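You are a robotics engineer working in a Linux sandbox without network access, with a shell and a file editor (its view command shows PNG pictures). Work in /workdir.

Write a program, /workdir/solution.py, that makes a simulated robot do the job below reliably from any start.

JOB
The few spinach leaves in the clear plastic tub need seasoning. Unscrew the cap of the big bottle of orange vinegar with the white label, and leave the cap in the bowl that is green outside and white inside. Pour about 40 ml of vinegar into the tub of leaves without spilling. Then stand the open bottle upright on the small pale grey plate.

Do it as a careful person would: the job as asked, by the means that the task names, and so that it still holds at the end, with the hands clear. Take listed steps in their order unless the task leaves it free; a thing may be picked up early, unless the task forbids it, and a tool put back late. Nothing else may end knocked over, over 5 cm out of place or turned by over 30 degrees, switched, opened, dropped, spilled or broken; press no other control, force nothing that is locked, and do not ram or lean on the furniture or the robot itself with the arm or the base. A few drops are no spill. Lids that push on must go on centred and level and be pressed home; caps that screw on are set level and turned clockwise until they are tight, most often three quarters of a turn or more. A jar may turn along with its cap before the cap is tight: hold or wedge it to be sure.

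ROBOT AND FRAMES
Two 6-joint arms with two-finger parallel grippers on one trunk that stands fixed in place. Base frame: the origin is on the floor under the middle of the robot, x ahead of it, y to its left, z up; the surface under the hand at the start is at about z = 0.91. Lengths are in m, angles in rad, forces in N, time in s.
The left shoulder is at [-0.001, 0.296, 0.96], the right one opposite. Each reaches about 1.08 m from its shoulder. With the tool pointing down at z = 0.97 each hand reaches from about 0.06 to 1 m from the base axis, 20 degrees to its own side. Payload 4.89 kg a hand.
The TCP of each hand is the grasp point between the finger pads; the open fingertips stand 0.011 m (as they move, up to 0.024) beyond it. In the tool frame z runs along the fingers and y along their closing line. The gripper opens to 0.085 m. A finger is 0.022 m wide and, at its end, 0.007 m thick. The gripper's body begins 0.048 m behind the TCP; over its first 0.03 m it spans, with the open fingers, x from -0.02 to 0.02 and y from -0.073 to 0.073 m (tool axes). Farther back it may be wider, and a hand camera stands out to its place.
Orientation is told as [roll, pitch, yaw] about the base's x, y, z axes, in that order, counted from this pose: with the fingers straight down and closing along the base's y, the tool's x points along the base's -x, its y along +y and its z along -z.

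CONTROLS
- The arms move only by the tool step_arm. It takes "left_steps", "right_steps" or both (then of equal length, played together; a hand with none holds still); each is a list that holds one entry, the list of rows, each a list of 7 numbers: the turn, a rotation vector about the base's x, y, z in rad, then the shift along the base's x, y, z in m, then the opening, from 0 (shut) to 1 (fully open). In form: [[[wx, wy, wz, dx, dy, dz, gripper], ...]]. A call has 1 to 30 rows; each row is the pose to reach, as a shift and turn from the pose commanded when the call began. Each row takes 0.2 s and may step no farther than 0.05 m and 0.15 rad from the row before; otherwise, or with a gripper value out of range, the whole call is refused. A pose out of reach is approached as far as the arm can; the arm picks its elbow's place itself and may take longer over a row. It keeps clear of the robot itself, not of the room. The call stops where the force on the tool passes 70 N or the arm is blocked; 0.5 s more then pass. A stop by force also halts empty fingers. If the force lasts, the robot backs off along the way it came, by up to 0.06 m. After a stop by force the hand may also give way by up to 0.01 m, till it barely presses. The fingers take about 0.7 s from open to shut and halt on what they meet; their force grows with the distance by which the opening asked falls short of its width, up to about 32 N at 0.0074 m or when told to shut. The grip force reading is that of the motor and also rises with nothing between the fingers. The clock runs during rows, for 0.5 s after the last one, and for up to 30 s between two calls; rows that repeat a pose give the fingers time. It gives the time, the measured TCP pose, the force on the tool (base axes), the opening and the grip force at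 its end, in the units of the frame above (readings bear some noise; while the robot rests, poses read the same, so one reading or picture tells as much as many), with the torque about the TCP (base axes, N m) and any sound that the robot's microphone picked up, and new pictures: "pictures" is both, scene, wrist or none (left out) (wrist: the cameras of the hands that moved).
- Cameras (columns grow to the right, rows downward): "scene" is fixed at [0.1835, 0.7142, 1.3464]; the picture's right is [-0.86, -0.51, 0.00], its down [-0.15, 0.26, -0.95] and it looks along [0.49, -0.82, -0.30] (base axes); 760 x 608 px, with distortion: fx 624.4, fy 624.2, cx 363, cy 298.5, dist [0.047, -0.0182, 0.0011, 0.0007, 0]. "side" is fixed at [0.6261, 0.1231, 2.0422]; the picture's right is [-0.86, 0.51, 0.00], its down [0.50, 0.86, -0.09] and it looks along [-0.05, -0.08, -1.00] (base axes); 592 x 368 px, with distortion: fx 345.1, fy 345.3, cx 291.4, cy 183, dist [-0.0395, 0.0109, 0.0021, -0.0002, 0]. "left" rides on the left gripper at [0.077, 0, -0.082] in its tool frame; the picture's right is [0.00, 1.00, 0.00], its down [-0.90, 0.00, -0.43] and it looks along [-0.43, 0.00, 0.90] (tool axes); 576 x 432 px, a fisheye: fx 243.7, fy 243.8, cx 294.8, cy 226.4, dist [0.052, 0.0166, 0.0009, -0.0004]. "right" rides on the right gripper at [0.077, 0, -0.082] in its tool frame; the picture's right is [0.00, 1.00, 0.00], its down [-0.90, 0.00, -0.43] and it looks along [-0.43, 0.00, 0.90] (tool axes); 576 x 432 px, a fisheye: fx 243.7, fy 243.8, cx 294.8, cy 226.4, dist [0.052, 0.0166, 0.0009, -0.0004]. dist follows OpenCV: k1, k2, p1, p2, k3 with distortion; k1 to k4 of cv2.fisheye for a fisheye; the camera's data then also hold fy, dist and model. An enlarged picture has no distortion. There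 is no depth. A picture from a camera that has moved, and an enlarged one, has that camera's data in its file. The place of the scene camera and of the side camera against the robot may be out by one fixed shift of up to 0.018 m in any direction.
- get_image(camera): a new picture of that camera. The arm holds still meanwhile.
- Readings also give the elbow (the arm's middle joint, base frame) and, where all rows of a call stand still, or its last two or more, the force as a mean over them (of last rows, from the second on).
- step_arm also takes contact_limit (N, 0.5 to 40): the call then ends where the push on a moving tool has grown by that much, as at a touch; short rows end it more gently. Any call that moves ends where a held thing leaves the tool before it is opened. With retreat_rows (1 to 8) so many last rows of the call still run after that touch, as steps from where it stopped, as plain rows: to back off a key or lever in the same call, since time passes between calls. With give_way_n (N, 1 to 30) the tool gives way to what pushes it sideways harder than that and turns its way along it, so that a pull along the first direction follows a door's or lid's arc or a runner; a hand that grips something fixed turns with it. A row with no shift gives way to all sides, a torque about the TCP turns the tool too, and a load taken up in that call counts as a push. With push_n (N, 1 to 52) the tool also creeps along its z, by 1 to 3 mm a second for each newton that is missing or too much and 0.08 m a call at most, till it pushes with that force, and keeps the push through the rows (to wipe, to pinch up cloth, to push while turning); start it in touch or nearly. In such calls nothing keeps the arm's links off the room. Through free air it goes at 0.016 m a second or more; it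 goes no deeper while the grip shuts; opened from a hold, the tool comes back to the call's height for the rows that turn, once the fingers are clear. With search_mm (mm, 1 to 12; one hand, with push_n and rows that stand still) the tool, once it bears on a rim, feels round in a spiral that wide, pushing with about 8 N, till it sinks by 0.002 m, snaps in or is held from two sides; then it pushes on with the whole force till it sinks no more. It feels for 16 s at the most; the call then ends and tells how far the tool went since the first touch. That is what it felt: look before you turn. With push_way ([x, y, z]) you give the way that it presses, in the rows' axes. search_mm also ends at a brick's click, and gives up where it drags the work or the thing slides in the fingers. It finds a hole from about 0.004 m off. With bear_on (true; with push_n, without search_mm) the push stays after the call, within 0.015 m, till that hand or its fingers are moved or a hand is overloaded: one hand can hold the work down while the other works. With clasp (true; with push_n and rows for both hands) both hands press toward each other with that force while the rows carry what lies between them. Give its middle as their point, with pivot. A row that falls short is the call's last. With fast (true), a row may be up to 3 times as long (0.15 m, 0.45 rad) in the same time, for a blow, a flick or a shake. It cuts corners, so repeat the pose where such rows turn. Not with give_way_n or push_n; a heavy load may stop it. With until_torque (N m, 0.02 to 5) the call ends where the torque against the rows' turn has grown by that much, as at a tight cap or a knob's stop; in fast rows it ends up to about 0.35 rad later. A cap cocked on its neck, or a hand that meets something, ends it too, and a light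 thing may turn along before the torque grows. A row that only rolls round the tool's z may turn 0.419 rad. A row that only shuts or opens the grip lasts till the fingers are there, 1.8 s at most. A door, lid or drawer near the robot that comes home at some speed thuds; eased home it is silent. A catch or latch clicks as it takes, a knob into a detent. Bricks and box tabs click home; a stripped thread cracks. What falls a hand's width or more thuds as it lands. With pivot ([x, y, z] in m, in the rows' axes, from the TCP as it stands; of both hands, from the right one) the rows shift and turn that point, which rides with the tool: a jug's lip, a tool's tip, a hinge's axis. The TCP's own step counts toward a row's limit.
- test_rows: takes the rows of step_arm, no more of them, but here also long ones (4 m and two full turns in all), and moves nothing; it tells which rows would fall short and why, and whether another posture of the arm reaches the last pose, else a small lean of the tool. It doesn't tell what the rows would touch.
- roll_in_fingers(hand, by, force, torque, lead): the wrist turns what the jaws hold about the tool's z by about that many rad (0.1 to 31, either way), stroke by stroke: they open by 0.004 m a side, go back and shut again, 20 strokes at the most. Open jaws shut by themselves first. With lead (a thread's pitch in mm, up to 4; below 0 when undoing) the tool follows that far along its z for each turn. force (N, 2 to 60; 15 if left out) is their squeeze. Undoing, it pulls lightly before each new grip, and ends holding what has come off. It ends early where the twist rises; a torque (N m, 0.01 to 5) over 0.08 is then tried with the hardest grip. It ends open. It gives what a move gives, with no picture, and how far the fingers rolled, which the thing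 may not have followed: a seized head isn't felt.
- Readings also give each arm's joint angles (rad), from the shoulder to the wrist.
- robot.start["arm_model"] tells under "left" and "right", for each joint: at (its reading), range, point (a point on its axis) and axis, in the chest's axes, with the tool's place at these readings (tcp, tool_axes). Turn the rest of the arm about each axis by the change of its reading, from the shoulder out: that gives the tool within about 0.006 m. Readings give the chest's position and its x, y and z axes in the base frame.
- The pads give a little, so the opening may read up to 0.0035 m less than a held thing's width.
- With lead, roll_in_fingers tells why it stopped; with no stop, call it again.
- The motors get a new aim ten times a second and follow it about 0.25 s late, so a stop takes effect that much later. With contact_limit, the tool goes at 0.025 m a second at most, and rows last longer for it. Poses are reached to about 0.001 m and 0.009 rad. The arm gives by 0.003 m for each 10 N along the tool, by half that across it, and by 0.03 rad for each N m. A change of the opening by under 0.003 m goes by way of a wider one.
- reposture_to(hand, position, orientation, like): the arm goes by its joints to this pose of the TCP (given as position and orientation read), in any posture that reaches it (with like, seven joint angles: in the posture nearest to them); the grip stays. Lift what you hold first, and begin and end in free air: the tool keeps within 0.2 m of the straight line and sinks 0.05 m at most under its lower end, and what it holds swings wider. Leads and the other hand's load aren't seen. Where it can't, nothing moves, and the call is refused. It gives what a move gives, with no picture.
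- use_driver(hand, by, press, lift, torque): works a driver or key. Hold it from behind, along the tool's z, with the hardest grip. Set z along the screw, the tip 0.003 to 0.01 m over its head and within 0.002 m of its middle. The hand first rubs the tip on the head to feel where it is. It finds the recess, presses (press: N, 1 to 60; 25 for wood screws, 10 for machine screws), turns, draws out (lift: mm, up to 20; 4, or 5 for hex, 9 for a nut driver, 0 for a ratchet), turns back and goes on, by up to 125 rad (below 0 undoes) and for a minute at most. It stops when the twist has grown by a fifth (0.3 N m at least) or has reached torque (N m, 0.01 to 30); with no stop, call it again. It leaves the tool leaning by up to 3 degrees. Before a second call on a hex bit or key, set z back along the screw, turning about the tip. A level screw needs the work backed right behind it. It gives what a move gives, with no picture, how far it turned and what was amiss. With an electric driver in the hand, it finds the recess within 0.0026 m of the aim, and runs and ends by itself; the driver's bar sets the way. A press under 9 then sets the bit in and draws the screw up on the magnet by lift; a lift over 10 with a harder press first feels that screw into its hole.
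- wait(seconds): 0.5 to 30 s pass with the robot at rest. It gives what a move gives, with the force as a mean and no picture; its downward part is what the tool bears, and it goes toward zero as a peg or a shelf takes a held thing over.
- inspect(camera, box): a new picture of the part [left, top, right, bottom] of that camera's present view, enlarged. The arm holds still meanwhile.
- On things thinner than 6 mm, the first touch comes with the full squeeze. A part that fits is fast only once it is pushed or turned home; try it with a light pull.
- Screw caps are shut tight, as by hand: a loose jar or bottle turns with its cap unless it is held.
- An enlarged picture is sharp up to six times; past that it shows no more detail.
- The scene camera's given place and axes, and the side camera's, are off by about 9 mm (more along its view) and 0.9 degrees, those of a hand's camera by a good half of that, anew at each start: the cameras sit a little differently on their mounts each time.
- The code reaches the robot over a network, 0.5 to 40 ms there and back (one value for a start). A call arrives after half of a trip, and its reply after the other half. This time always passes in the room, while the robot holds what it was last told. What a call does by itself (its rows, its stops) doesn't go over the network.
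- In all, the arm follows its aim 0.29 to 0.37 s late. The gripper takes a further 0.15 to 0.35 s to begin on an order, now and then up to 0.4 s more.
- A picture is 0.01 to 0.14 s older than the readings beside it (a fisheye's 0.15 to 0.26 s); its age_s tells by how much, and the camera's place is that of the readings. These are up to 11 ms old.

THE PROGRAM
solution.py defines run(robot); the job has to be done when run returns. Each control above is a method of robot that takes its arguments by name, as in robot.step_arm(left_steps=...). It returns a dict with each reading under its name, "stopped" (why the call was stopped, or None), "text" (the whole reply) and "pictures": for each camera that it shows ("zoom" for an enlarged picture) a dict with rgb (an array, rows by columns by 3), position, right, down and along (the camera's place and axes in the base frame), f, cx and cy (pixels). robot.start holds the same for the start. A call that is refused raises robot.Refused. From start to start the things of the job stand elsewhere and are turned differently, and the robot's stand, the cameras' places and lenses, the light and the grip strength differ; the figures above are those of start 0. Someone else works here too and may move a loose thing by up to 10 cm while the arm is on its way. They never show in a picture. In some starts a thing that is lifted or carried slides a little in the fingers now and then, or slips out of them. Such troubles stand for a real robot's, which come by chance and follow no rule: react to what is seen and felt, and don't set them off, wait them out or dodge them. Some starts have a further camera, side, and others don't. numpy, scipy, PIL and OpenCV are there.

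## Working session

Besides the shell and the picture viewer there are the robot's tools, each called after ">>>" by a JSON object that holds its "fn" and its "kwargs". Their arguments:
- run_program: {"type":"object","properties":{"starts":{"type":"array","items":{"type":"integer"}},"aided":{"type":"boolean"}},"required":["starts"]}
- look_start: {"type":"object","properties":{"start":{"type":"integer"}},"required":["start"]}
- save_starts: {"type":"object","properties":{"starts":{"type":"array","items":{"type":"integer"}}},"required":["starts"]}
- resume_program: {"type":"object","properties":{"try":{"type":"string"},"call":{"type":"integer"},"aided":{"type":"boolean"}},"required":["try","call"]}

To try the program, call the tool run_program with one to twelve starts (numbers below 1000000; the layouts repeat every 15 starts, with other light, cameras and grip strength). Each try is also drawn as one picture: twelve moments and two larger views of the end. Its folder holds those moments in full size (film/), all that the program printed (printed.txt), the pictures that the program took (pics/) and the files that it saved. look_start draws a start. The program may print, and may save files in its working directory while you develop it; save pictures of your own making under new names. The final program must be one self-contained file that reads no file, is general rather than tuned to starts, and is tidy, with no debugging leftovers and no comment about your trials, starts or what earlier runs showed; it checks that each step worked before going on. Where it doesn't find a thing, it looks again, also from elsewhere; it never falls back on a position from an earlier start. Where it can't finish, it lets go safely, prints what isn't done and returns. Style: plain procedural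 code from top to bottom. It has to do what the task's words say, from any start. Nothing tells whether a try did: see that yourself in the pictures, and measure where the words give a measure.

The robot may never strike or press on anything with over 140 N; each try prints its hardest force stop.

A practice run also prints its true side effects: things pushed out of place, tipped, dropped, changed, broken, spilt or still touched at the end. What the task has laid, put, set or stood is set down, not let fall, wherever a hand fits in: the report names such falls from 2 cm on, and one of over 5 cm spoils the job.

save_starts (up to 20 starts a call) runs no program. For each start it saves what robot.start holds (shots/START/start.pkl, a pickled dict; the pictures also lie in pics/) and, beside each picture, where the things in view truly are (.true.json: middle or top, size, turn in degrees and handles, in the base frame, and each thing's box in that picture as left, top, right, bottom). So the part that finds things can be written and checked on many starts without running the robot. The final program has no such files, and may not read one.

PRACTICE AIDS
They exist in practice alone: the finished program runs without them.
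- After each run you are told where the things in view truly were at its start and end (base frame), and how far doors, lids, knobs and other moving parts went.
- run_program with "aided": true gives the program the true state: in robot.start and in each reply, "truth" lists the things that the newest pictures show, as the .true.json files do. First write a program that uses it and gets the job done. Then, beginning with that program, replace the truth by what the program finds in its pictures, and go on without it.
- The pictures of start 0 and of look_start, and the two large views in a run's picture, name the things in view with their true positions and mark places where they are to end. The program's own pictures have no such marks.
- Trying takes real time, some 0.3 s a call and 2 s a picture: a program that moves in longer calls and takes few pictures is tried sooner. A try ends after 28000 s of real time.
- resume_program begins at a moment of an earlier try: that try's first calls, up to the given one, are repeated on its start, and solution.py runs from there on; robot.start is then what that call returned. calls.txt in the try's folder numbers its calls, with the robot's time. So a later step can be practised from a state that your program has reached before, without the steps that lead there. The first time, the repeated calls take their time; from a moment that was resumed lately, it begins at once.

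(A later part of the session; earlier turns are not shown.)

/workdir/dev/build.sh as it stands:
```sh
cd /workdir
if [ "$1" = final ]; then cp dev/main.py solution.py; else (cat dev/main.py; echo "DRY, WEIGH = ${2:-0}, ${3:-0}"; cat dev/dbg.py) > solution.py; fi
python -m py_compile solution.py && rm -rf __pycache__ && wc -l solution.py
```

View /workdir/runs/019_start57/film.png

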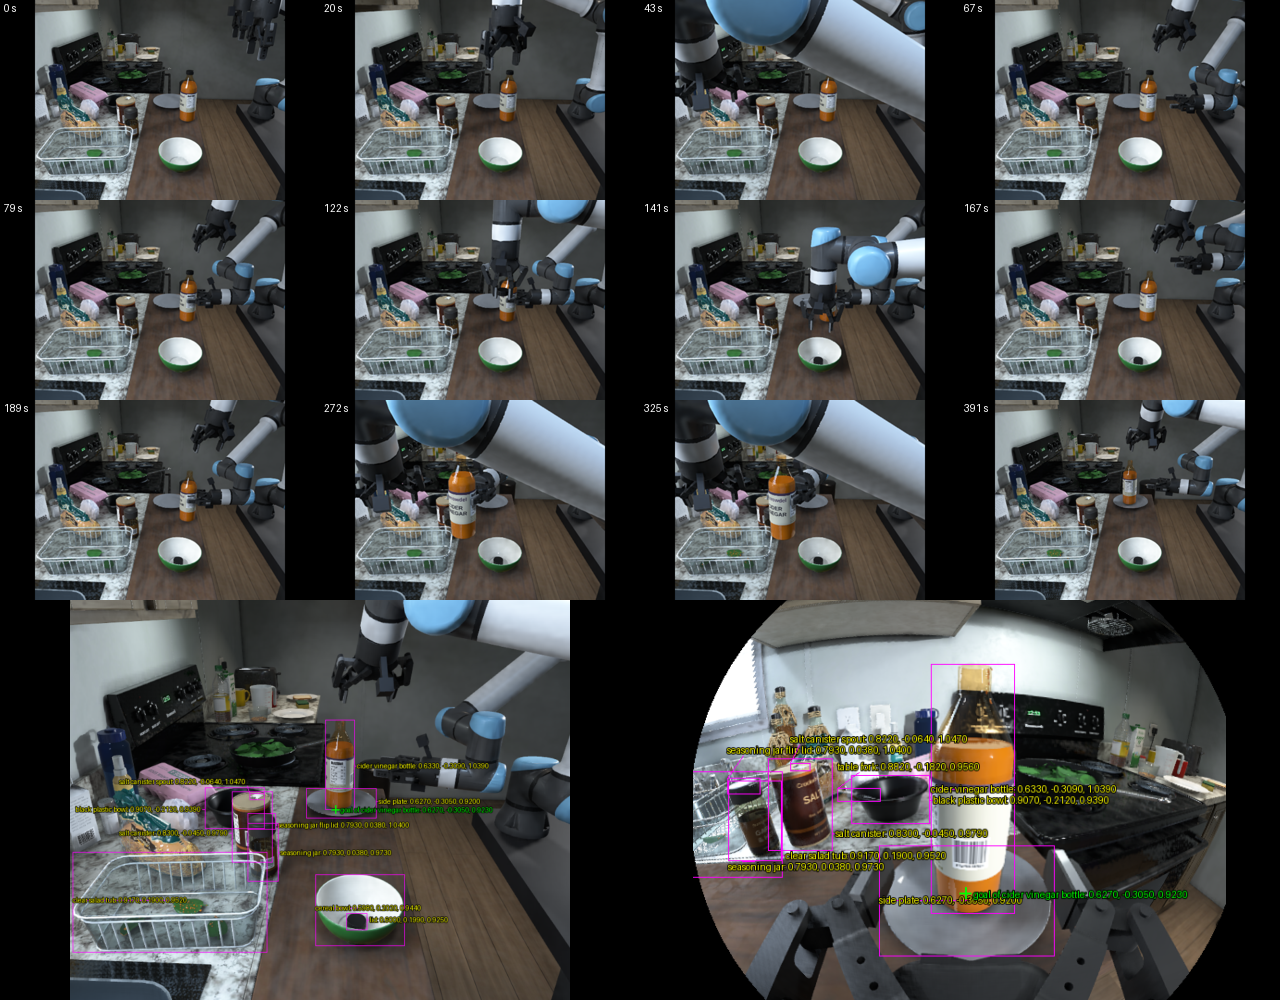

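```bash
cd /workdir && ls runs/019_start57 runs/019_start57/film; for s in 57 64; do echo == $s; cut -c1-170 runs/019_start$s/calls.txt | sed -n 75,175p; done | head -120
```

```text
runs/019_start57:
calls.txt
film
film.png
pics
printed.txt
solution.py

runs/019_start57/film:
00_0s.png
01_20s.png
02_43s.png
03_67s.png
04_79s.png
05_122s.png
06_141s.png
07_167s.png
08_189s.png
09_272s.png
10_325s.png
11_391s.png
== 57
75 140.7 s step_arm
76 142.4 s step_arm
77 143.4 s wait
78 143.4 s get_image
79 144.4 s wait
80 144.4 s get_image
81 146.3 s step_arm
82 148.6 s step_arm
83 149.6 s wait
84 149.6 s get_image
85 151.0 s test_rows
86 151.9 s step_arm
87 153.3 s step_arm
88 154.3 s wait
89 155.3 s wait
90 158.1 s step_arm
91 160.0 s step_arm
92 161.8 s step_arm
93 164.9 s step_arm
94 165.9 s wait
95 165.9 s get_image
96 166.9 s wait
97 166.9 s get_image
98 168.0 s step_arm
99 169.0 s wait
100 169.0 s get_image
101 170.0 s wait
102 170.0 s get_image
103 178.7 s step_arm
104 179.7 s wait
105 179.8 s get_image
106 180.8 s wait
107 180.8 s get_image
108 183.6 s step_arm
109 184.7 s wait
110 184.7 s get_image
111 185.7 s wait
112 185.7 s get_image
113 189.3 s step_arm
114 190.3 s wait
115 190.3 s get_image
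116 192.5 s step_arm
117 195.8 s step_arm
118 197.0 s step_arm
119 198.0 s wait
120 204.8 s step_arm
121 205.8 s wait
122 205.8 s inspect
123 209.8 s step_arm
124 210.8 s wait
125 210.8 s inspect
126 241.3 s wait
127 271.8 s wait
128 272.7 s step_arm
129 273.7 s wait
130 273.7 s get_image
131 275.2 s test_rows
132 276.1 s step_arm
133 277.0 s step_arm
134 278.0 s wait
135 278.0 s inspect
136 279.0 s wait
137 279.0 s get_image
138 283.8 s step_arm
139 284.8 s wait
140 284.8 s get_image
141 290.4 s step_arm
142 291.9 s wait
143 294.9 s step_arm
144 325.4 s wait
145 355.9 s wait
146 356.8 s step_arm
147 361.9 s step_arm
148 365.0 s step_arm
149 366.0 s wait
150 366.0 s get_image
151 370.8 s step_arm
152 371.8 s wait
153 371.8 s get_image
154 372.8 s wait
155 373.8 s wait
156 376.8 s step_arm
157 377.8 s wait
158 378.6 s step_arm
159 379.6 s wait
160 380.5 s step_arm
161 381.5 s wait
162 382.4 s step_arm
163 383.4 s wait
164 386.2 s step_arm
165 388.0 s step_arm
166 389.1 s wait
167 389.1 s get_image
168 390.1 s wait
169 390.1 s get_image
170 391.1 s wait
171 391.1 s get_image
== 64
75 141.7 s step_arm
76 143.2 s step_arm
77 144.3 s wait
78 144.3 s get_image
79 145.4 s wait
80 145.4 s get_image
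81 147.3 s step_arm
82 149.4 s step_arm
83 150.4 s wait
84 150.5 s get_image
85 151.8 s test_rows
86 152.8 s step_arm
87 154.0 s step_arm
88 155.0 s wait
89 156.2 s step_arm
90 157.2 s wait
91 157.3 s inspect
92 158.3 s wait
93 159.6 s step_arm
94 161.5 s step_arm
95 163.4 s step_arm
```

```bash
cd /workdir && python - <<'E'
import glob, cv2, numpy as np
T=[]
for s in range(56,68):
    f=sorted(glob.glob(f'runs/019_start{s}/film/*.png'))[-1]
    im=cv2.imread(f); h,w=im.shape[:2]
    im=cv2.resize(im[int(h*.25):int(h*.98),:int(w*.85)],(520,358),interpolation=cv2.INTER_AREA)
    cv2.putText(im,str(s),(5,25),0,0.9,(0,255,255),2); T.append(im)
cv2.imwrite('dev/ends.png',np.vstack([np.hstack(T[i:i+3]) for i in range(0,12,3)]))
E
python dev/chk.py runs/019_start* 2>&1 | tail -14; python dev/after.py runs/019_start*
```

```text
019_start56 full 775  left: near 729 (0.45) far 708 (0.43)  Poured about 34 ml. Done. 
019_start57 full 775  left: near 734 (0.41) far 745 (0.33)  Poured about 35 ml. Done. 
019_start58 full 774  left: near 754 (0.21) far 738 (0.29)  Poured about 41 ml. Done. 
019_start59 full 773  left: near 738 (0.44) far 714 (0.41)  Poured about 39 ml. Done. 
019_start60 full 775  left: near 752 (0.25) far 741 (0.29)  Poured about 39 ml. Done. 
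019_start61 full 774  left: near 734 (0.33) far 706 (0.29)  Poured about 35 ml. Done. 
019_start62 full 771  left: near 753 (0.29) far 737 (0.41)  Poured about 46 ml. Done. 
019_start63 full 771  left: near 723 (0.28) far 734 (0.30)  Poured about 46 ml. Done. 
019_start64 full 775  left: near 752 (0.30) far 727 (0.36)  Poured about 39 ml. Done. 
019_start65 full 771  left: near 728 (0.36) far 740 (0.23)  Poured about 44 ml. Done. 
019_start66 full 775  left: near 729 (0.33) far 741 (0.39)  Poured about 41 ml. Done. 
019_start67 full 775  left: near 739 (0.28) far 742 (0.33)  Poured about 35 ml. Done. 
runs/019_start56 140 343.9 s get_image
runs/019_start57 171 391.1 s get_image
runs/019_start58 138 348.3 s get_image
runs/019_start59 136 339.8 s get_image
runs/019_start60 138 343.0 s get_image
runs/019_start61 138 339.0 s get_image
runs/019_start62 140 349.6 s get_image
runs/019_start63 136 344.9 s get_image
runs/019_start64 172 392.4 s get_image
runs/019_start65 140 342.0 s get_image
runs/019_start66 138 344.9 s get_image
runs/019_start67 136 339.9 s get_image
```

View /workdir/dev/ends.png

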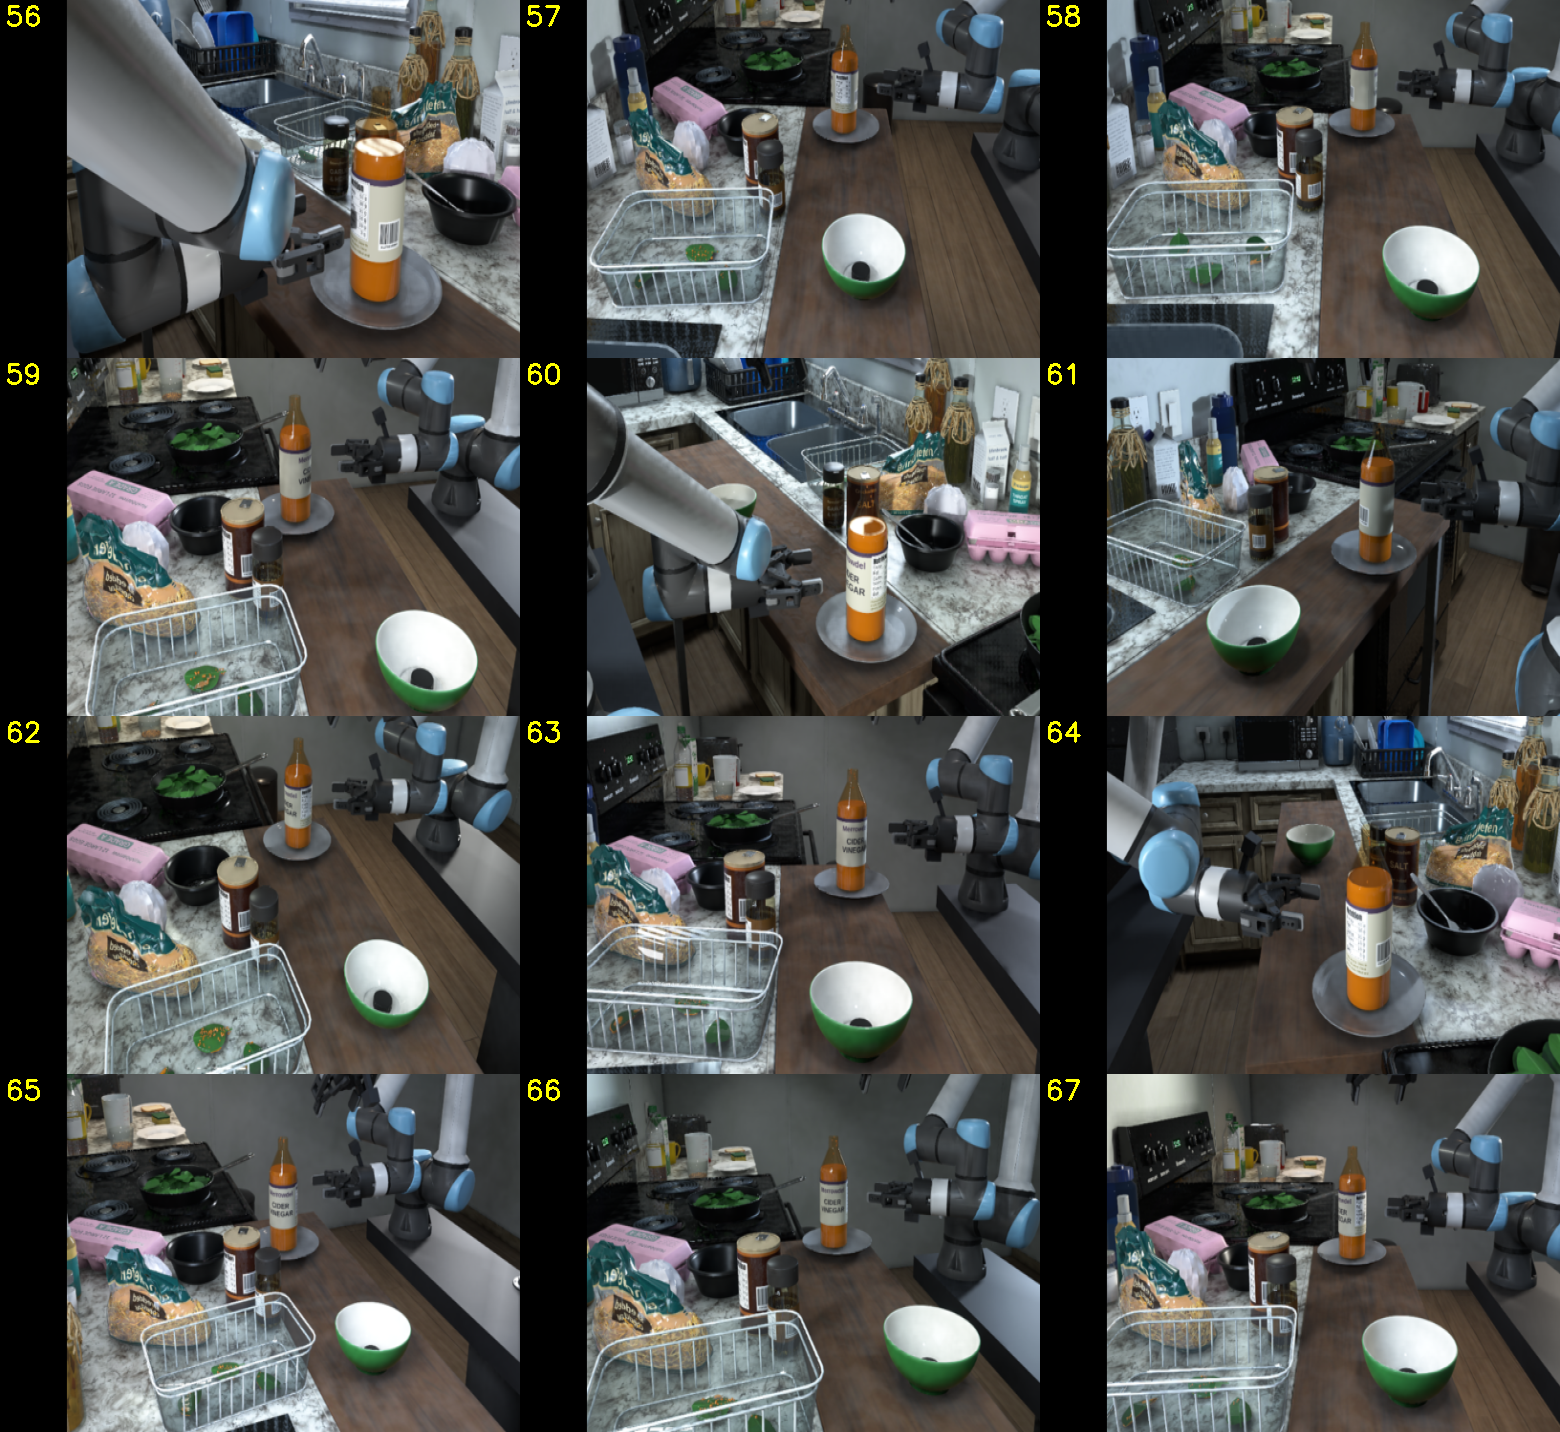

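```bash
cd /workdir && python - <<'E'
import glob, cv2, numpy as np
R=[]
for s in (56,60,64):
    fs=sorted(glob.glob(f'runs/019_start{s}/pics/*left.png'))
    row=[]
    for f in (fs[-7],fs[-3],fs[-1]):
        im=cv2.imread(f); cv2.putText(im,f'{s} {f.split("/")[-1]}',(5,25),0,0.7,(0,255,255),2); row.append(cv2.resize(im,(480,360)))
    R.append(np.hstack(row))
cv2.imwrite('dev/caps.png',np.vstack(R))
E
```

```text
(no output)
```

View /workdir/dev/caps.png

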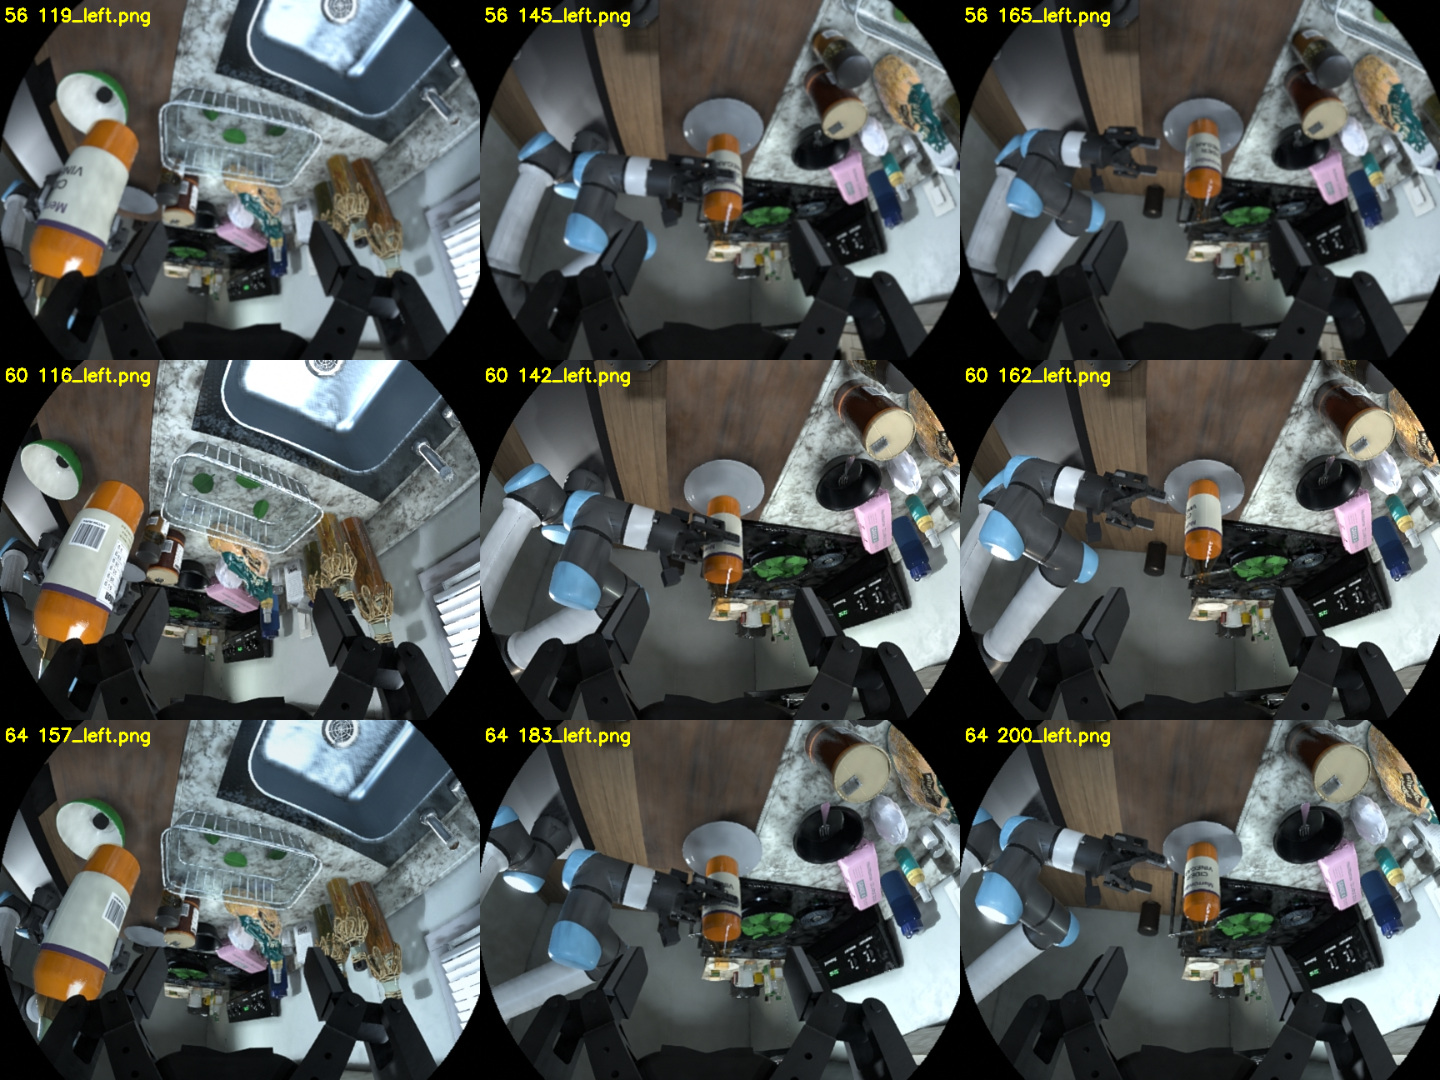

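>>> {"fn": "resume_program", "kwargs": {"try": "019_start56", "call": 140}}

```text
start 56: the program ran to its end; ended at 358 s after 22 calls; force stops 0; side effects: none; picture: runs/020_start56/film.png
truly, at the start (base frame, m): cider vinegar bottle middle [0.497, 0.062, 1.033], turned -69.0 degrees; cereal bowl middle [0.517, 0.257, 0.944], turned -70.0 degrees; clear salad tub middle [0.817, 0.24, 0.952], turned 5.0 degrees; side plate middle [0.547, -0.18, 0.92], turned 6.0 degrees; lid middle [0.497, 0.062, 1.152], turned -69.0 degrees; seasoning jar flip lid middle [0.693, 0.087, 1.04], turned to -0.0 degrees (shut 0.0, open 150.0)
truly, at the end (base frame, m): cider vinegar bottle middle [0.547, -0.182, 1.039], turned -106.0 degrees; cereal bowl middle [0.519, 0.256, 0.944], turned -69.0 degrees; clear salad tub middle [0.817, 0.24, 0.952], turned 5.0 degrees; side plate middle [0.547, -0.18, 0.92], turned 6.0 degrees; seasoning jar flip lid middle [0.693, 0.087, 1.04], turned to -0.0 degrees (shut 0.0, open 150.0); salt canister spout middle [0.722, -0.014, 1.047], turned to -0.0 degrees (shut 0.0, open 60.0); salt canister middle [0.73, 0.005, 0.979], turned -24.0 degrees; table fork middle [0.782, -0.132, 0.956], turned -50.0 degrees; seasoning jar middle [0.693, 0.088, 0.973], turned -20.0 degrees; black plastic bowl middle [0.807, -0.162, 0.939], turned -90.0 degrees; lid middle [0.522, 0.255, 0.925], turned 16.0 degrees
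truly, parts that move: seasoning jar flip lid turns from 0 (shut) to 150 (open) degrees: -0 at the start, -0 to -0 on the way, -0 at the end; salt canister spout turns from 0 (shut) to 60 (open) degrees: -0 at the start, -0 to -0 on the way, -0 at the end; tap spout turns from 0 (shut) to -65 (open) degrees: 0 at the start, 0 to 0 on the way, 0 at the end
LEFT IN BOTTLE [733.2 730.4 731.1]
```

>>> {"fn": "resume_program", "kwargs": {"try": "019_start62", "call": 140}}

```text
start 62: the program ran to its end; ended at 364 s after 22 calls; force stops 0; side effects: none; picture: runs/021_start62/film.png
truly, at the start (base frame, m): cider vinegar bottle middle [0.591, -0.114, 1.033], turned -134.0 degrees; cereal bowl middle [0.603, 0.192, 0.944], turned 58.0 degrees; clear salad tub middle [0.917, 0.19, 0.952], turned 5.0 degrees; side plate middle [0.618, -0.325, 0.92], turned -136.0 degrees; lid middle [0.591, -0.114, 1.152], turned -134.0 degrees
truly, at the end (base frame, m): cider vinegar bottle middle [0.614, -0.329, 1.039], turned -161.0 degrees; cereal bowl middle [0.603, 0.192, 0.944], turned 58.0 degrees; clear salad tub middle [0.917, 0.19, 0.952], turned 5.0 degrees; side plate middle [0.618, -0.325, 0.92], turned -136.0 degrees; salt canister spout middle [0.822, -0.064, 1.047], turned to -0.0 degrees (shut 0.0, open 60.0); seasoning jar flip lid middle [0.793, 0.037, 1.04], turned to -0.0 degrees (shut 0.0, open 150.0); seasoning jar middle [0.793, 0.038, 0.973], turned -20.0 degrees; table fork middle [0.882, -0.182, 0.956], turned -50.0 degrees; salt canister middle [0.83, -0.045, 0.979], turned -24.0 degrees; black plastic bowl middle [0.907, -0.212, 0.939], turned -90.0 degrees; lid middle [0.604, 0.193, 0.925], turned -45.0 degrees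; spinach leaf middle [0.85, -0.573, 0.964], turned 161.0 degrees; spinach leaf middle [0.843, -0.58, 0.977], turned -42.0 degrees
truly, parts that move: seasoning jar flip lid turns from 0 (shut) to 150 (open) degrees: -0 at the start, -0 to -0 on the way, -0 at the end; salt canister spout turns from 0 (shut) to 60 (open) degrees: -0 at the start, -0 to -0 on the way, -0 at the end; tap spout turns from 0 (shut) to -65 (open) degrees: 0 at the start, 0 to 0 on the way, 0 at the end
LEFT IN BOTTLE [730.4 729.7 729.3]
```

>>> {"fn": "resume_program", "kwargs": {"try": "019_start63", "call": 136}}

```text
start 63: the program ran to its end; ended at 359 s after 22 calls; force stops 0; side effects: none; picture: runs/022_start63/film.png
truly, at the start (base frame, m): cider vinegar bottle middle [0.507, 0.02, 1.033], turned -40.0 degrees; cereal bowl middle [0.586, 0.322, 0.944], turned -86.0 degrees; clear salad tub middle [0.857, 0.254, 0.952], turned -10.0 degrees; side plate middle [0.52, -0.212, 0.92], turned -82.0 degrees; lid middle [0.507, 0.02, 1.152], turned -40.0 degrees
truly, at the end (base frame, m): cider vinegar bottle middle [0.522, -0.215, 1.039], turned -74.0 degrees; cereal bowl middle [0.585, 0.322, 0.944], turned -87.0 degrees; clear salad tub middle [0.857, 0.254, 0.952], turned -10.0 degrees; side plate middle [0.52, -0.212, 0.92], turned -82.0 degrees; seasoning jar flip lid middle [0.743, 0.087, 1.04], turned to -0.0 degrees (shut 0.0, open 150.0); salt canister spout middle [0.772, -0.014, 1.047], turned to -0.0 degrees (shut 0.0, open 60.0); seasoning jar middle [0.743, 0.088, 0.973], turned -20.0 degrees; salt canister middle [0.78, 0.005, 0.979], turned -24.0 degrees; table fork middle [0.832, -0.132, 0.956], turned -50.0 degrees
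truly, parts that move: seasoning jar flip lid turns from 0 (shut) to 150 (open) degrees: -0 at the start, -0 to -0 on the way, -0 at the end; salt canister spout turns from 0 (shut) to 60 (open) degrees: -0 at the start, -0 to -0 on the way, -0 at the end
LEFT IN BOTTLE [727.1 725.3 725.3]
```

>>> {"fn": "resume_program", "kwargs": {"try": "019_start57", "call": 171}}

```text
start 57: the program ran to its end; ended at 405 s after 22 calls; force stops 0; side effects: none; picture: runs/023_start57/film.png
truly, at the start (base frame, m): cider vinegar bottle middle [0.544, -0.134, 1.033], turned -171.0 degrees; cereal bowl middle [0.596, 0.203, 0.944], turned 39.0 degrees; clear salad tub middle [0.917, 0.19, 0.952], turned 5.0 degrees; side plate middle [0.627, -0.305, 0.92], turned -86.0 degrees; lid middle [0.544, -0.134, 1.152], turned -171.0 degrees
truly, at the end (base frame, m): cider vinegar bottle middle [0.633, -0.309, 1.039], turned 165.0 degrees; cereal bowl middle [0.598, 0.202, 0.944], turned 40.0 degrees; clear salad tub middle [0.917, 0.19, 0.952], turned 5.0 degrees; side plate middle [0.627, -0.305, 0.92], turned -86.0 degrees; seasoning jar flip lid middle [0.793, 0.038, 1.04], turned to -0.0 degrees (shut 0.0, open 150.0); salt canister spout middle [0.822, -0.064, 1.047], turned to -0.0 degrees (shut 0.0, open 60.0); seasoning jar middle [0.793, 0.038, 0.973], turned -20.0 degrees; table fork middle [0.882, -0.182, 0.956], turned -50.0 degrees; salt canister middle [0.83, -0.045, 0.979], turned -24.0 degrees; black plastic bowl middle [0.907, -0.212, 0.939], turned -90.0 degrees; lid middle [0.6, 0.199, 0.925], turned -99.0 degrees
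truly, parts that move: seasoning jar flip lid turns from 0 (shut) to 150 (open) degrees: -0 at the start, -0 to -0 on the way, -0 at the end; salt canister spout turns from 0 (shut) to 60 (open) degrees: -0 at the start, -0 to -0 on the way, -0 at the end; tap spout turns from 0 (shut) to -65 (open) degrees: 0 at the start, 0 to 0 on the way, 0 at the end
LEFT IN BOTTLE [736.4 736.4 740.2]
```

```bash
cd /workdir && md5sum solution.py dev/main.py runs/019_start56/solution.py && tail -9 solution.py | cut -c1-150; ls runs | tail -6
```

```text
9a7b541cc589ce19736aa7ca2f94747b  solution.py
945f34e950d052e5cbfd5ff6576da53b  dev/main.py
945f34e950d052e5cbfd5ff6576da53b  runs/019_start56/solution.py
T=[([0.3554, -0.1694, 1.1099], [0.004934, 0.004758, 0.002899, 0.001907, 0.007419, 0.004474], [0.003008, 0.000471, -0.004078, -0.009895, 0.006759, 0.00
def run(robot):
    now.update(robot.start); rest(robot); opening.update(left=1, right=1)
    p, a = pose('right'); t = min(T, key=lambda t: np.linalg.norm(p + a @ [0.077, 0, -0.082] - t[0]))
    mounts.update(left=np.array(t[1]), right=np.array(t[2])); known['bottle'] = known['plate'] = (p + 0.11 * a[:, 2])[:2]
    out = []
    for h, back in ((0.095, 0), (0.095, 0.03), (0.085, 0.01)):
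        move(robot, 'right', np.r_[p[:2], TABLE + h] - back * a[:, 2], pace=0.5); refind(robot, 'bottle', ('right', 'left')); out.append(gauge(robot))
    print('LEFT IN BOTTLE', np.round(out, 1))
019_start66
019_start67
020_start56
021_start62
022_start63
023_start57
```

>>> {"fn": "resume_program", "kwargs": {"try": "019_start58", "call": 138}}

```text
start 58: the program ran to its end; ended at 363 s after 22 calls; force stops 0; side effects: none; picture: runs/024_start58/film.png
truly, at the start (base frame, m): cider vinegar bottle middle [0.553, -0.062, 1.033], turned 37.0 degrees; cereal bowl middle [0.536, 0.336, 0.944], turned -52.0 degrees; clear salad tub middle [0.913, 0.254, 0.952], turned -177.0 degrees; side plate middle [0.608, -0.285, 0.92], turned -141.0 degrees; lid middle [0.553, -0.062, 1.152], turned 37.0 degrees; salt canister spout middle [0.772, -0.014, 1.047], turned to -0.0 degrees (shut 0.0, open 60.0)
truly, at the end (base frame, m): cider vinegar bottle middle [0.605, -0.286, 1.039], turned 16.0 degrees; cereal bowl middle [0.536, 0.336, 0.944], turned -52.0 degrees; clear salad tub middle [0.913, 0.254, 0.952], turned -177.0 degrees; side plate middle [0.608, -0.285, 0.92], turned -141.0 degrees; salt canister spout middle [0.772, -0.014, 1.047], turned to -0.0 degrees (shut 0.0, open 60.0); seasoning jar flip lid middle [0.743, 0.088, 1.04], turned to -0.0 degrees (shut 0.0, open 150.0); table fork middle [0.832, -0.132, 0.956], turned -50.0 degrees; seasoning jar middle [0.743, 0.088, 0.973], turned -20.0 degrees; salt canister middle [0.78, 0.005, 0.979], turned -24.0 degrees; black plastic bowl middle [0.857, -0.162, 0.939], turned -90.0 degrees; spinach leaf middle [0.8, -0.523, 0.964], turned 161.0 degrees; spinach leaf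 middle [0.793, -0.529, 0.977], turned -42.0 degrees; spinach leaf middle [0.817, -0.508, 0.973], turned 107.0 degrees; spinach leaf middle [0.789, -0.54, 0.971], turned -47.0 degrees; spinach leaf middle [0.818, -0.515, 0.975], turned 104.0 degrees; spinach leaf middle [0.808, -0.524, 0.969], turned -26.0 degrees
truly, parts that move: salt canister spout turns from 0 (shut) to 60 (open) degrees: -0 at the start, -0 to -0 on the way, -0 at the end; seasoning jar flip lid turns from 0 (shut) to 150 (open) degrees: -0 at the start, -0 to -0 on the way, -0 at the end; tap spout turns from 0 (shut) to -65 (open) degrees: 0 at the start, 0 to 0 on the way, 0 at the end
LEFT IN BOTTLE [737.8 737.4 737.4]
```

>>> {"fn": "resume_program", "kwargs": {"try": "019_start59", "call": 136}}

```text
start 59: the program ran to its end; ended at 354 s after 22 calls; force stops 0; side effects: none; picture: runs/025_start59/film.png
truly, at the start (base frame, m): cider vinegar bottle middle [0.638, 0.019, 1.033], turned 0.0 degrees; cereal bowl middle [0.528, 0.297, 0.944], turned 0.0 degrees; clear salad tub middle [0.867, 0.24, 0.952], turned 5.0 degrees; side plate middle [0.635, -0.211, 0.92], turned 175.0 degrees; lid middle [0.638, 0.019, 1.152], turned 0.0 degrees; seasoning jar flip lid middle [0.743, 0.087, 1.04], turned to -0.0 degrees (shut 0.0, open 150.0)
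truly, at the end (base frame, m): cider vinegar bottle middle [0.632, -0.215, 1.039], turned -29.0 degrees; cereal bowl middle [0.528, 0.297, 0.944], turned 0.0 degrees; clear salad tub middle [0.867, 0.24, 0.952], turned 5.0 degrees; side plate middle [0.635, -0.211, 0.92], turned 175.0 degrees; seasoning jar flip lid middle [0.743, 0.087, 1.04], turned to -0.0 degrees (shut 0.0, open 150.0); salt canister spout middle [0.772, -0.014, 1.047], turned to -0.0 degrees (shut 0.0, open 60.0); table fork middle [0.832, -0.132, 0.956], turned -50.0 degrees; salt canister middle [0.78, 0.005, 0.979], turned -24.0 degrees; seasoning jar middle [0.743, 0.088, 0.973], turned -20.0 degrees; black plastic bowl middle [0.857, -0.162, 0.939], turned -90.0 degrees; spinach leaf middle [0.793, -0.53, 0.977], turned -42.0 degrees; spinach leaf middle [0.818, -0.515, 0.975], turned 104.0 degrees; lid middle [0.528, 0.296, 0.925], turned 111.0 degrees; spinach leaf middle [0.772, -0.567, 0.979], turned 10.0 degrees; egg middle [0.96, -0.218, 0.943], turned -89.0 degrees
truly, parts that move: seasoning jar flip lid turns from 0 (shut) to 150 (open) degrees: -0 at the start, -0 to -0 on the way, -0 at the end; salt canister spout turns from 0 (shut) to 60 (open) degrees: -0 at the start, -0 to -0 on the way, -0 at the end; tap spout turns from 0 (shut) to -65 (open) degrees: 0 at the start, 0 to 0 on the way, 0 at the end
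LEFT IN BOTTLE [740.8 740.5 740.5]
```

>>> {"fn": "resume_program", "kwargs": {"try": "019_start60", "call": 138}}

```text
start 60: the program ran to its end; ended at 357 s after 22 calls; force stops 0; side effects: none; picture: runs/026_start60/film.png
truly, at the start (base frame, m): cider vinegar bottle middle [0.517, -0.026, 1.033], turned 37.0 degrees; cereal bowl middle [0.446, 0.228, 0.944], turned -176.0 degrees; clear salad tub middle [0.868, 0.244, 0.952], turned 174.0 degrees; side plate middle [0.534, -0.283, 0.92], turned 170.0 degrees; lid middle [0.517, -0.026, 1.152], turned 37.0 degrees; seasoning jar flip lid middle [0.693, 0.088, 1.04], turned to -0.0 degrees (shut 0.0, open 150.0); salt canister spout middle [0.722, -0.014, 1.047], turned to -0.0 degrees (shut 0.0, open 60.0); seasoning jar middle [0.693, 0.088, 0.973], turned -20.0 degrees
truly, at the end (base frame, m): cider vinegar bottle middle [0.533, -0.283, 1.039], turned 2.0 degrees; cereal bowl middle [0.45, 0.228, 0.944], turned -175.0 degrees; clear salad tub middle [0.868, 0.244, 0.952], turned 174.0 degrees; side plate middle [0.534, -0.283, 0.92], turned 170.0 degrees; salt canister spout middle [0.722, -0.014, 1.047], turned to -0.0 degrees (shut 0.0, open 60.0); seasoning jar flip lid middle [0.693, 0.088, 1.04], turned to -0.0 degrees (shut 0.0, open 150.0); table fork middle [0.782, -0.132, 0.956], turned -50.0 degrees; seasoning jar middle [0.693, 0.088, 0.973], turned -20.0 degrees; salt canister middle [0.73, 0.005, 0.979], turned -24.0 degrees; black plastic bowl middle [0.807, -0.162, 0.939], turned -90.0 degrees; spinach leaf middle [0.75, -0.523, 0.964], turned 161.0 degrees; spinach leaf middle [0.743, -0.529, 0.977], turned -42.0 degrees; spinach leaf middle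 [0.767, -0.508, 0.973], turned 107.0 degrees; spinach leaf middle [0.739, -0.54, 0.971], turned -47.0 degrees; lid middle [0.454, 0.227, 0.925], turned 141.0 degrees; spinach leaf middle [0.768, -0.515, 0.975], turned 104.0 degrees
truly, parts that move: seasoning jar flip lid turns from 0 (shut) to 150 (open) degrees: -0 at the start, -0 to -0 on the way, -0 at the end; salt canister spout turns from 0 (shut) to 60 (open) degrees: -0 at the start, -0 to -0 on the way, -0 at the end; tap spout turns from 0 (shut) to -65 (open) degrees: 0 at the start, 0 to 0 on the way, 0 at the end
LEFT IN BOTTLE [738.8 737.8 737.4]
```

>>> {"fn": "resume_program", "kwargs": {"try": "019_start61", "call": 138}}

```text
start 61: the program ran to its end; ended at 353 s after 22 calls; force stops 0; side effects: none; picture: runs/027_start61/film.png
truly, at the start (base frame, m): cider vinegar bottle middle [0.545, 0.2, 1.033], turned 91.0 degrees; cereal bowl middle [0.544, 0.382, 0.944], turned 17.0 degrees; clear salad tub middle [0.867, 0.29, 0.952], turned 5.0 degrees; side plate middle [0.516, 0.004, 0.92], turned -178.0 degrees; lid middle [0.545, 0.2, 1.152], turned 91.0 degrees
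truly, at the end (base frame, m): cider vinegar bottle middle [0.513, 0.001, 1.039], turned 65.0 degrees; cereal bowl middle [0.544, 0.382, 0.944], turned 17.0 degrees; clear salad tub middle [0.867, 0.29, 0.952], turned 5.0 degrees; side plate middle [0.516, 0.004, 0.92], turned -178.0 degrees; lid middle [0.542, 0.381, 0.925], turned -179.0 degrees; seasoning jar flip lid middle [0.743, 0.138, 1.04], turned to -0.0 degrees (shut 0.0, open 150.0); salt canister spout middle [0.772, 0.036, 1.047], turned to -0.0 degrees (shut 0.0, open 60.0); seasoning jar middle [0.743, 0.138, 0.973], turned -20.0 degrees; salt canister middle [0.78, 0.055, 0.979], turned -24.0 degrees; table fork middle [0.832, -0.082, 0.956], turned -50.0 degrees
truly, parts that move: seasoning jar flip lid turns from 0 (shut) to 150 (open) degrees: -0 at the start, -0 to -0 on the way, -0 at the end; salt canister spout turns from 0 (shut) to 60 (open) degrees: -0 at the start, -0 to -0 on the way, -0 at the end
LEFT IN BOTTLE [738.8 738.5 738.1]
```

>>> {"fn": "resume_program", "kwargs": {"try": "019_start64", "call": 172}}

```text
start 64: the program ran to its end; ended at 407 s after 22 calls; force stops 0; side effects: none; picture: runs/028_start64/film.png
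truly, at the start (base frame, m): cider vinegar bottle middle [0.561, -0.08, 1.033], turned -34.0 degrees; cereal bowl middle [0.558, 0.195, 0.944], turned -93.0 degrees; clear salad tub middle [0.867, 0.19, 0.952], turned 5.0 degrees; side plate middle [0.644, -0.347, 0.92], turned 7.0 degrees; lid middle [0.561, -0.08, 1.152], turned -34.0 degrees; seasoning jar flip lid middle [0.743, 0.037, 1.04], turned to -0.0 degrees (shut 0.0, open 150.0); salt canister spout middle [0.772, -0.064, 1.047], turned to -0.0 degrees (shut 0.0, open 60.0)
truly, at the end (base frame, m): cider vinegar bottle middle [0.643, -0.351, 1.039], turned -57.0 degrees; cereal bowl middle [0.558, 0.195, 0.944], turned -93.0 degrees; clear salad tub middle [0.867, 0.19, 0.952], turned 5.0 degrees; side plate middle [0.644, -0.347, 0.92], turned 7.0 degrees; salt canister spout middle [0.772, -0.064, 1.047], turned to -0.0 degrees (shut 0.0, open 60.0); seasoning jar flip lid middle [0.743, 0.037, 1.04], turned to -0.0 degrees (shut 0.0, open 150.0); table fork middle [0.832, -0.182, 0.956], turned -50.0 degrees; black plastic bowl middle [0.857, -0.212, 0.939], turned -90.0 degrees; salt canister middle [0.78, -0.045, 0.979], turned -24.0 degrees; seasoning jar middle [0.743, 0.038, 0.973], turned -20.0 degrees; spinach leaf middle [0.8, -0.573, 0.964], turned 161.0 degrees; spinach leaf middle [0.817, -0.559, 0.973], turned 107.0 degrees; spinach leaf middle [0.793, -0.58, 0.977], turned -42.0 degrees; spinach leaf middle [0.818, -0.565, 0.975], turned 104.0 degrees; spinach leaf middle [0.789, -0.59, 0.971], turned -47.0 degrees; spinach leaf middle [0.808, -0.574, 0.969], turned -26.0 degrees
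truly, parts that move: seasoning jar flip lid turns from 0 (shut) to 150 (open) degrees: -0 at the start, -0 to -0 on the way, -0 at the end; salt canister spout turns from 0 (shut) to 60 (open) degrees: -0 at the start, -0 to -0 on the way, -0 at the end; tap spout turns from 0 (shut) to -65 (open) degrees: 0 at the start, 0 to 0 on the way, 0 at the end
LEFT IN BOTTLE [735. 735. 734.]
```

>>> {"fn": "resume_program", "kwargs": {"try": "019_start65", "call": 140}}

```text
start 65: the program ran to its end; ended at 356 s after 22 calls; force stops 0; side effects: none; picture: runs/029_start65/film.png
truly, at the start (base frame, m): cider vinegar bottle middle [0.514, 0.071, 1.033], turned -86.0 degrees; cereal bowl middle [0.584, 0.28, 0.944], turned -106.0 degrees; clear salad tub middle [0.867, 0.24, 0.952], turned 5.0 degrees; side plate middle [0.61, -0.203, 0.92], turned -136.0 degrees; lid middle [0.514, 0.071, 1.152], turned -86.0 degrees; seasoning jar flip lid middle [0.743, 0.088, 1.04], turned to -0.0 degrees (shut 0.0, open 150.0); seasoning jar middle [0.743, 0.088, 0.973], turned -20.0 degrees; salt canister spout middle [0.772, -0.014, 1.047], turned to -0.0 degrees (shut 0.0, open 60.0)
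truly, at the end (base frame, m): cider vinegar bottle middle [0.609, -0.207, 1.039], turned -117.0 degrees; cereal bowl middle [0.584, 0.28, 0.944], turned -106.0 degrees; clear salad tub middle [0.867, 0.24, 0.952], turned 5.0 degrees; side plate middle [0.61, -0.203, 0.92], turned -136.0 degrees; seasoning jar flip lid middle [0.743, 0.088, 1.04], turned to -0.0 degrees (shut 0.0, open 150.0); salt canister spout middle [0.772, -0.014, 1.047], turned to -0.0 degrees (shut 0.0, open 60.0); table fork middle [0.832, -0.132, 0.956], turned -50.0 degrees; seasoning jar middle [0.743, 0.088, 0.973], turned -20.0 degrees; salt canister middle [0.78, 0.005, 0.979], turned -24.0 degrees; black plastic bowl middle [0.857, -0.162, 0.939], turned -90.0 degrees; lid middle [0.585, 0.281, 0.925], turned -7.0 degrees
truly, parts that move: seasoning jar flip lid turns from 0 (shut) to 150 (open) degrees: -0 at the start, -0 to -0 on the way, -0 at the end; salt canister spout turns from 0 (shut) to 60 (open) degrees: -0 at the start, -0 to -0 on the way, -0 at the end; tap spout turns from 0 (shut) to -65 (open) degrees: 0 at the start, 0 to 0 on the way, 0 at the end
LEFT IN BOTTLE [731.8 730.7 731.1]
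```

>>> {"fn": "resume_program", "kwargs": {"try": "019_start66", "call": 138}}

```text
start 66: the program ran to its end; ended at 360 s after 22 calls; force stops 0; side effects: none; picture: runs/030_start66/film.png
truly, at the start (base frame, m): cider vinegar bottle middle [0.448, -0.085, 1.033], turned -66.0 degrees; cereal bowl middle [0.469, 0.168, 0.944], turned -68.0 degrees; clear salad tub middle [0.817, 0.19, 0.952], turned 5.0 degrees; side plate middle [0.49, -0.367, 0.92], turned 101.0 degrees; lid middle [0.448, -0.085, 1.152], turned -66.0 degrees; seasoning jar flip lid middle [0.693, 0.038, 1.04], turned to -0.0 degrees (shut 0.0, open 150.0); seasoning jar middle [0.693, 0.038, 0.973], turned -20.0 degrees
truly, at the end (base frame, m): cider vinegar bottle middle [0.497, -0.374, 1.039], turned -104.0 degrees; cereal bowl middle [0.469, 0.168, 0.944], turned -68.0 degrees; clear salad tub middle [0.817, 0.19, 0.952], turned 5.0 degrees; side plate middle [0.49, -0.367, 0.92], turned 101.0 degrees; salt canister spout middle [0.722, -0.064, 1.047], turned to -0.0 degrees (shut 0.0, open 60.0); seasoning jar flip lid middle [0.693, 0.038, 1.04], turned to -0.0 degrees (shut 0.0, open 150.0); table fork middle [0.782, -0.182, 0.956], turned -50.0 degrees; seasoning jar middle [0.693, 0.038, 0.973], turned -20.0 degrees; salt canister middle [0.73, -0.045, 0.979], turned -24.0 degrees; black plastic bowl middle [0.807, -0.212, 0.939], turned -90.0 degrees
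truly, parts that move: seasoning jar flip lid turns from 0 (shut) to 150 (open) degrees: -0 at the start, -0 to -0 on the way, -0 at the end; salt canister spout turns from 0 (shut) to 60 (open) degrees: -0 at the start, -0 to -0 on the way, -0 at the end; tap spout turns from 0 (shut) to -65 (open) degrees: 0 at the start, 0 to 0 on the way, 0 at the end
LEFT IN BOTTLE [733.6 731.8 732.5]
```

>>> {"fn": "resume_program", "kwargs": {"try": "019_start67", "call": 136}}

```text
start 67: the program ran to its end; ended at 354 s after 22 calls; force stops 0; side effects: none; picture: runs/031_start67/film.png
truly, at the start (base frame, m): cider vinegar bottle middle [0.499, 0.039, 1.033], turned -105.0 degrees; cereal bowl middle [0.523, 0.265, 0.944], turned -87.0 degrees; clear salad tub middle [0.853, 0.289, 0.952], turned 3.0 degrees; side plate middle [0.595, -0.255, 0.92], turned -4.0 degrees; lid middle [0.499, 0.039, 1.152], turned -105.0 degrees; seasoning jar flip lid middle [0.743, 0.137, 1.04], turned to -0.0 degrees (shut 0.0, open 150.0)
truly, at the end (base frame, m): cider vinegar bottle middle [0.594, -0.257, 1.039], turned -145.0 degrees; cereal bowl middle [0.523, 0.265, 0.944], turned -87.0 degrees; clear salad tub middle [0.853, 0.289, 0.952], turned 3.0 degrees; side plate middle [0.595, -0.255, 0.92], turned -4.0 degrees; salt canister spout middle [0.772, 0.036, 1.047], turned to -0.0 degrees (shut 0.0, open 60.0); seasoning jar flip lid middle [0.743, 0.137, 1.04], turned to -0.0 degrees (shut 0.0, open 150.0); table fork middle [0.832, -0.082, 0.956], turned -50.0 degrees; seasoning jar middle [0.743, 0.138, 0.973], turned -20.0 degrees; salt canister middle [0.78, 0.055, 0.979], turned -24.0 degrees; black plastic bowl middle [0.857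, -0.112, 0.939], turned -90.0 degrees; spinach leaf middle [0.793, -0.48, 0.977], turned -42.0 degrees; spinach leaf middle [0.817, -0.459, 0.973], turned 107.0 degrees; spinach leaf middle [0.789, -0.49, 0.971], turned -47.0 degrees; spinach leaf middle [0.772, -0.517, 0.979], turned 10.0 degrees; spinach leaf middle [0.818, -0.465, 0.975], turned 104.0 degrees; spinach leaf middle [0.779, -0.531, 0.98], turned -169.0 degrees
truly, parts that move: seasoning jar flip lid turns from 0 (shut) to 150 (open) degrees: -0 at the start, -0 to -0 on the way, -0 at the end; salt canister spout turns from 0 (shut) to 60 (open) degrees: -0 at the start, -0 to -0 on the way, -0 at the end
LEFT IN BOTTLE [735.  735.  734.7]
```

```bash
cd /workdir && sh dev/build.sh final && md5sum solution.py runs/019_start56/solution.py
```

```text
947 solution.py
945f34e950d052e5cbfd5ff6576da53b  solution.py
945f34e950d052e5cbfd5ff6576da53b  runs/019_start56/solution.py
```

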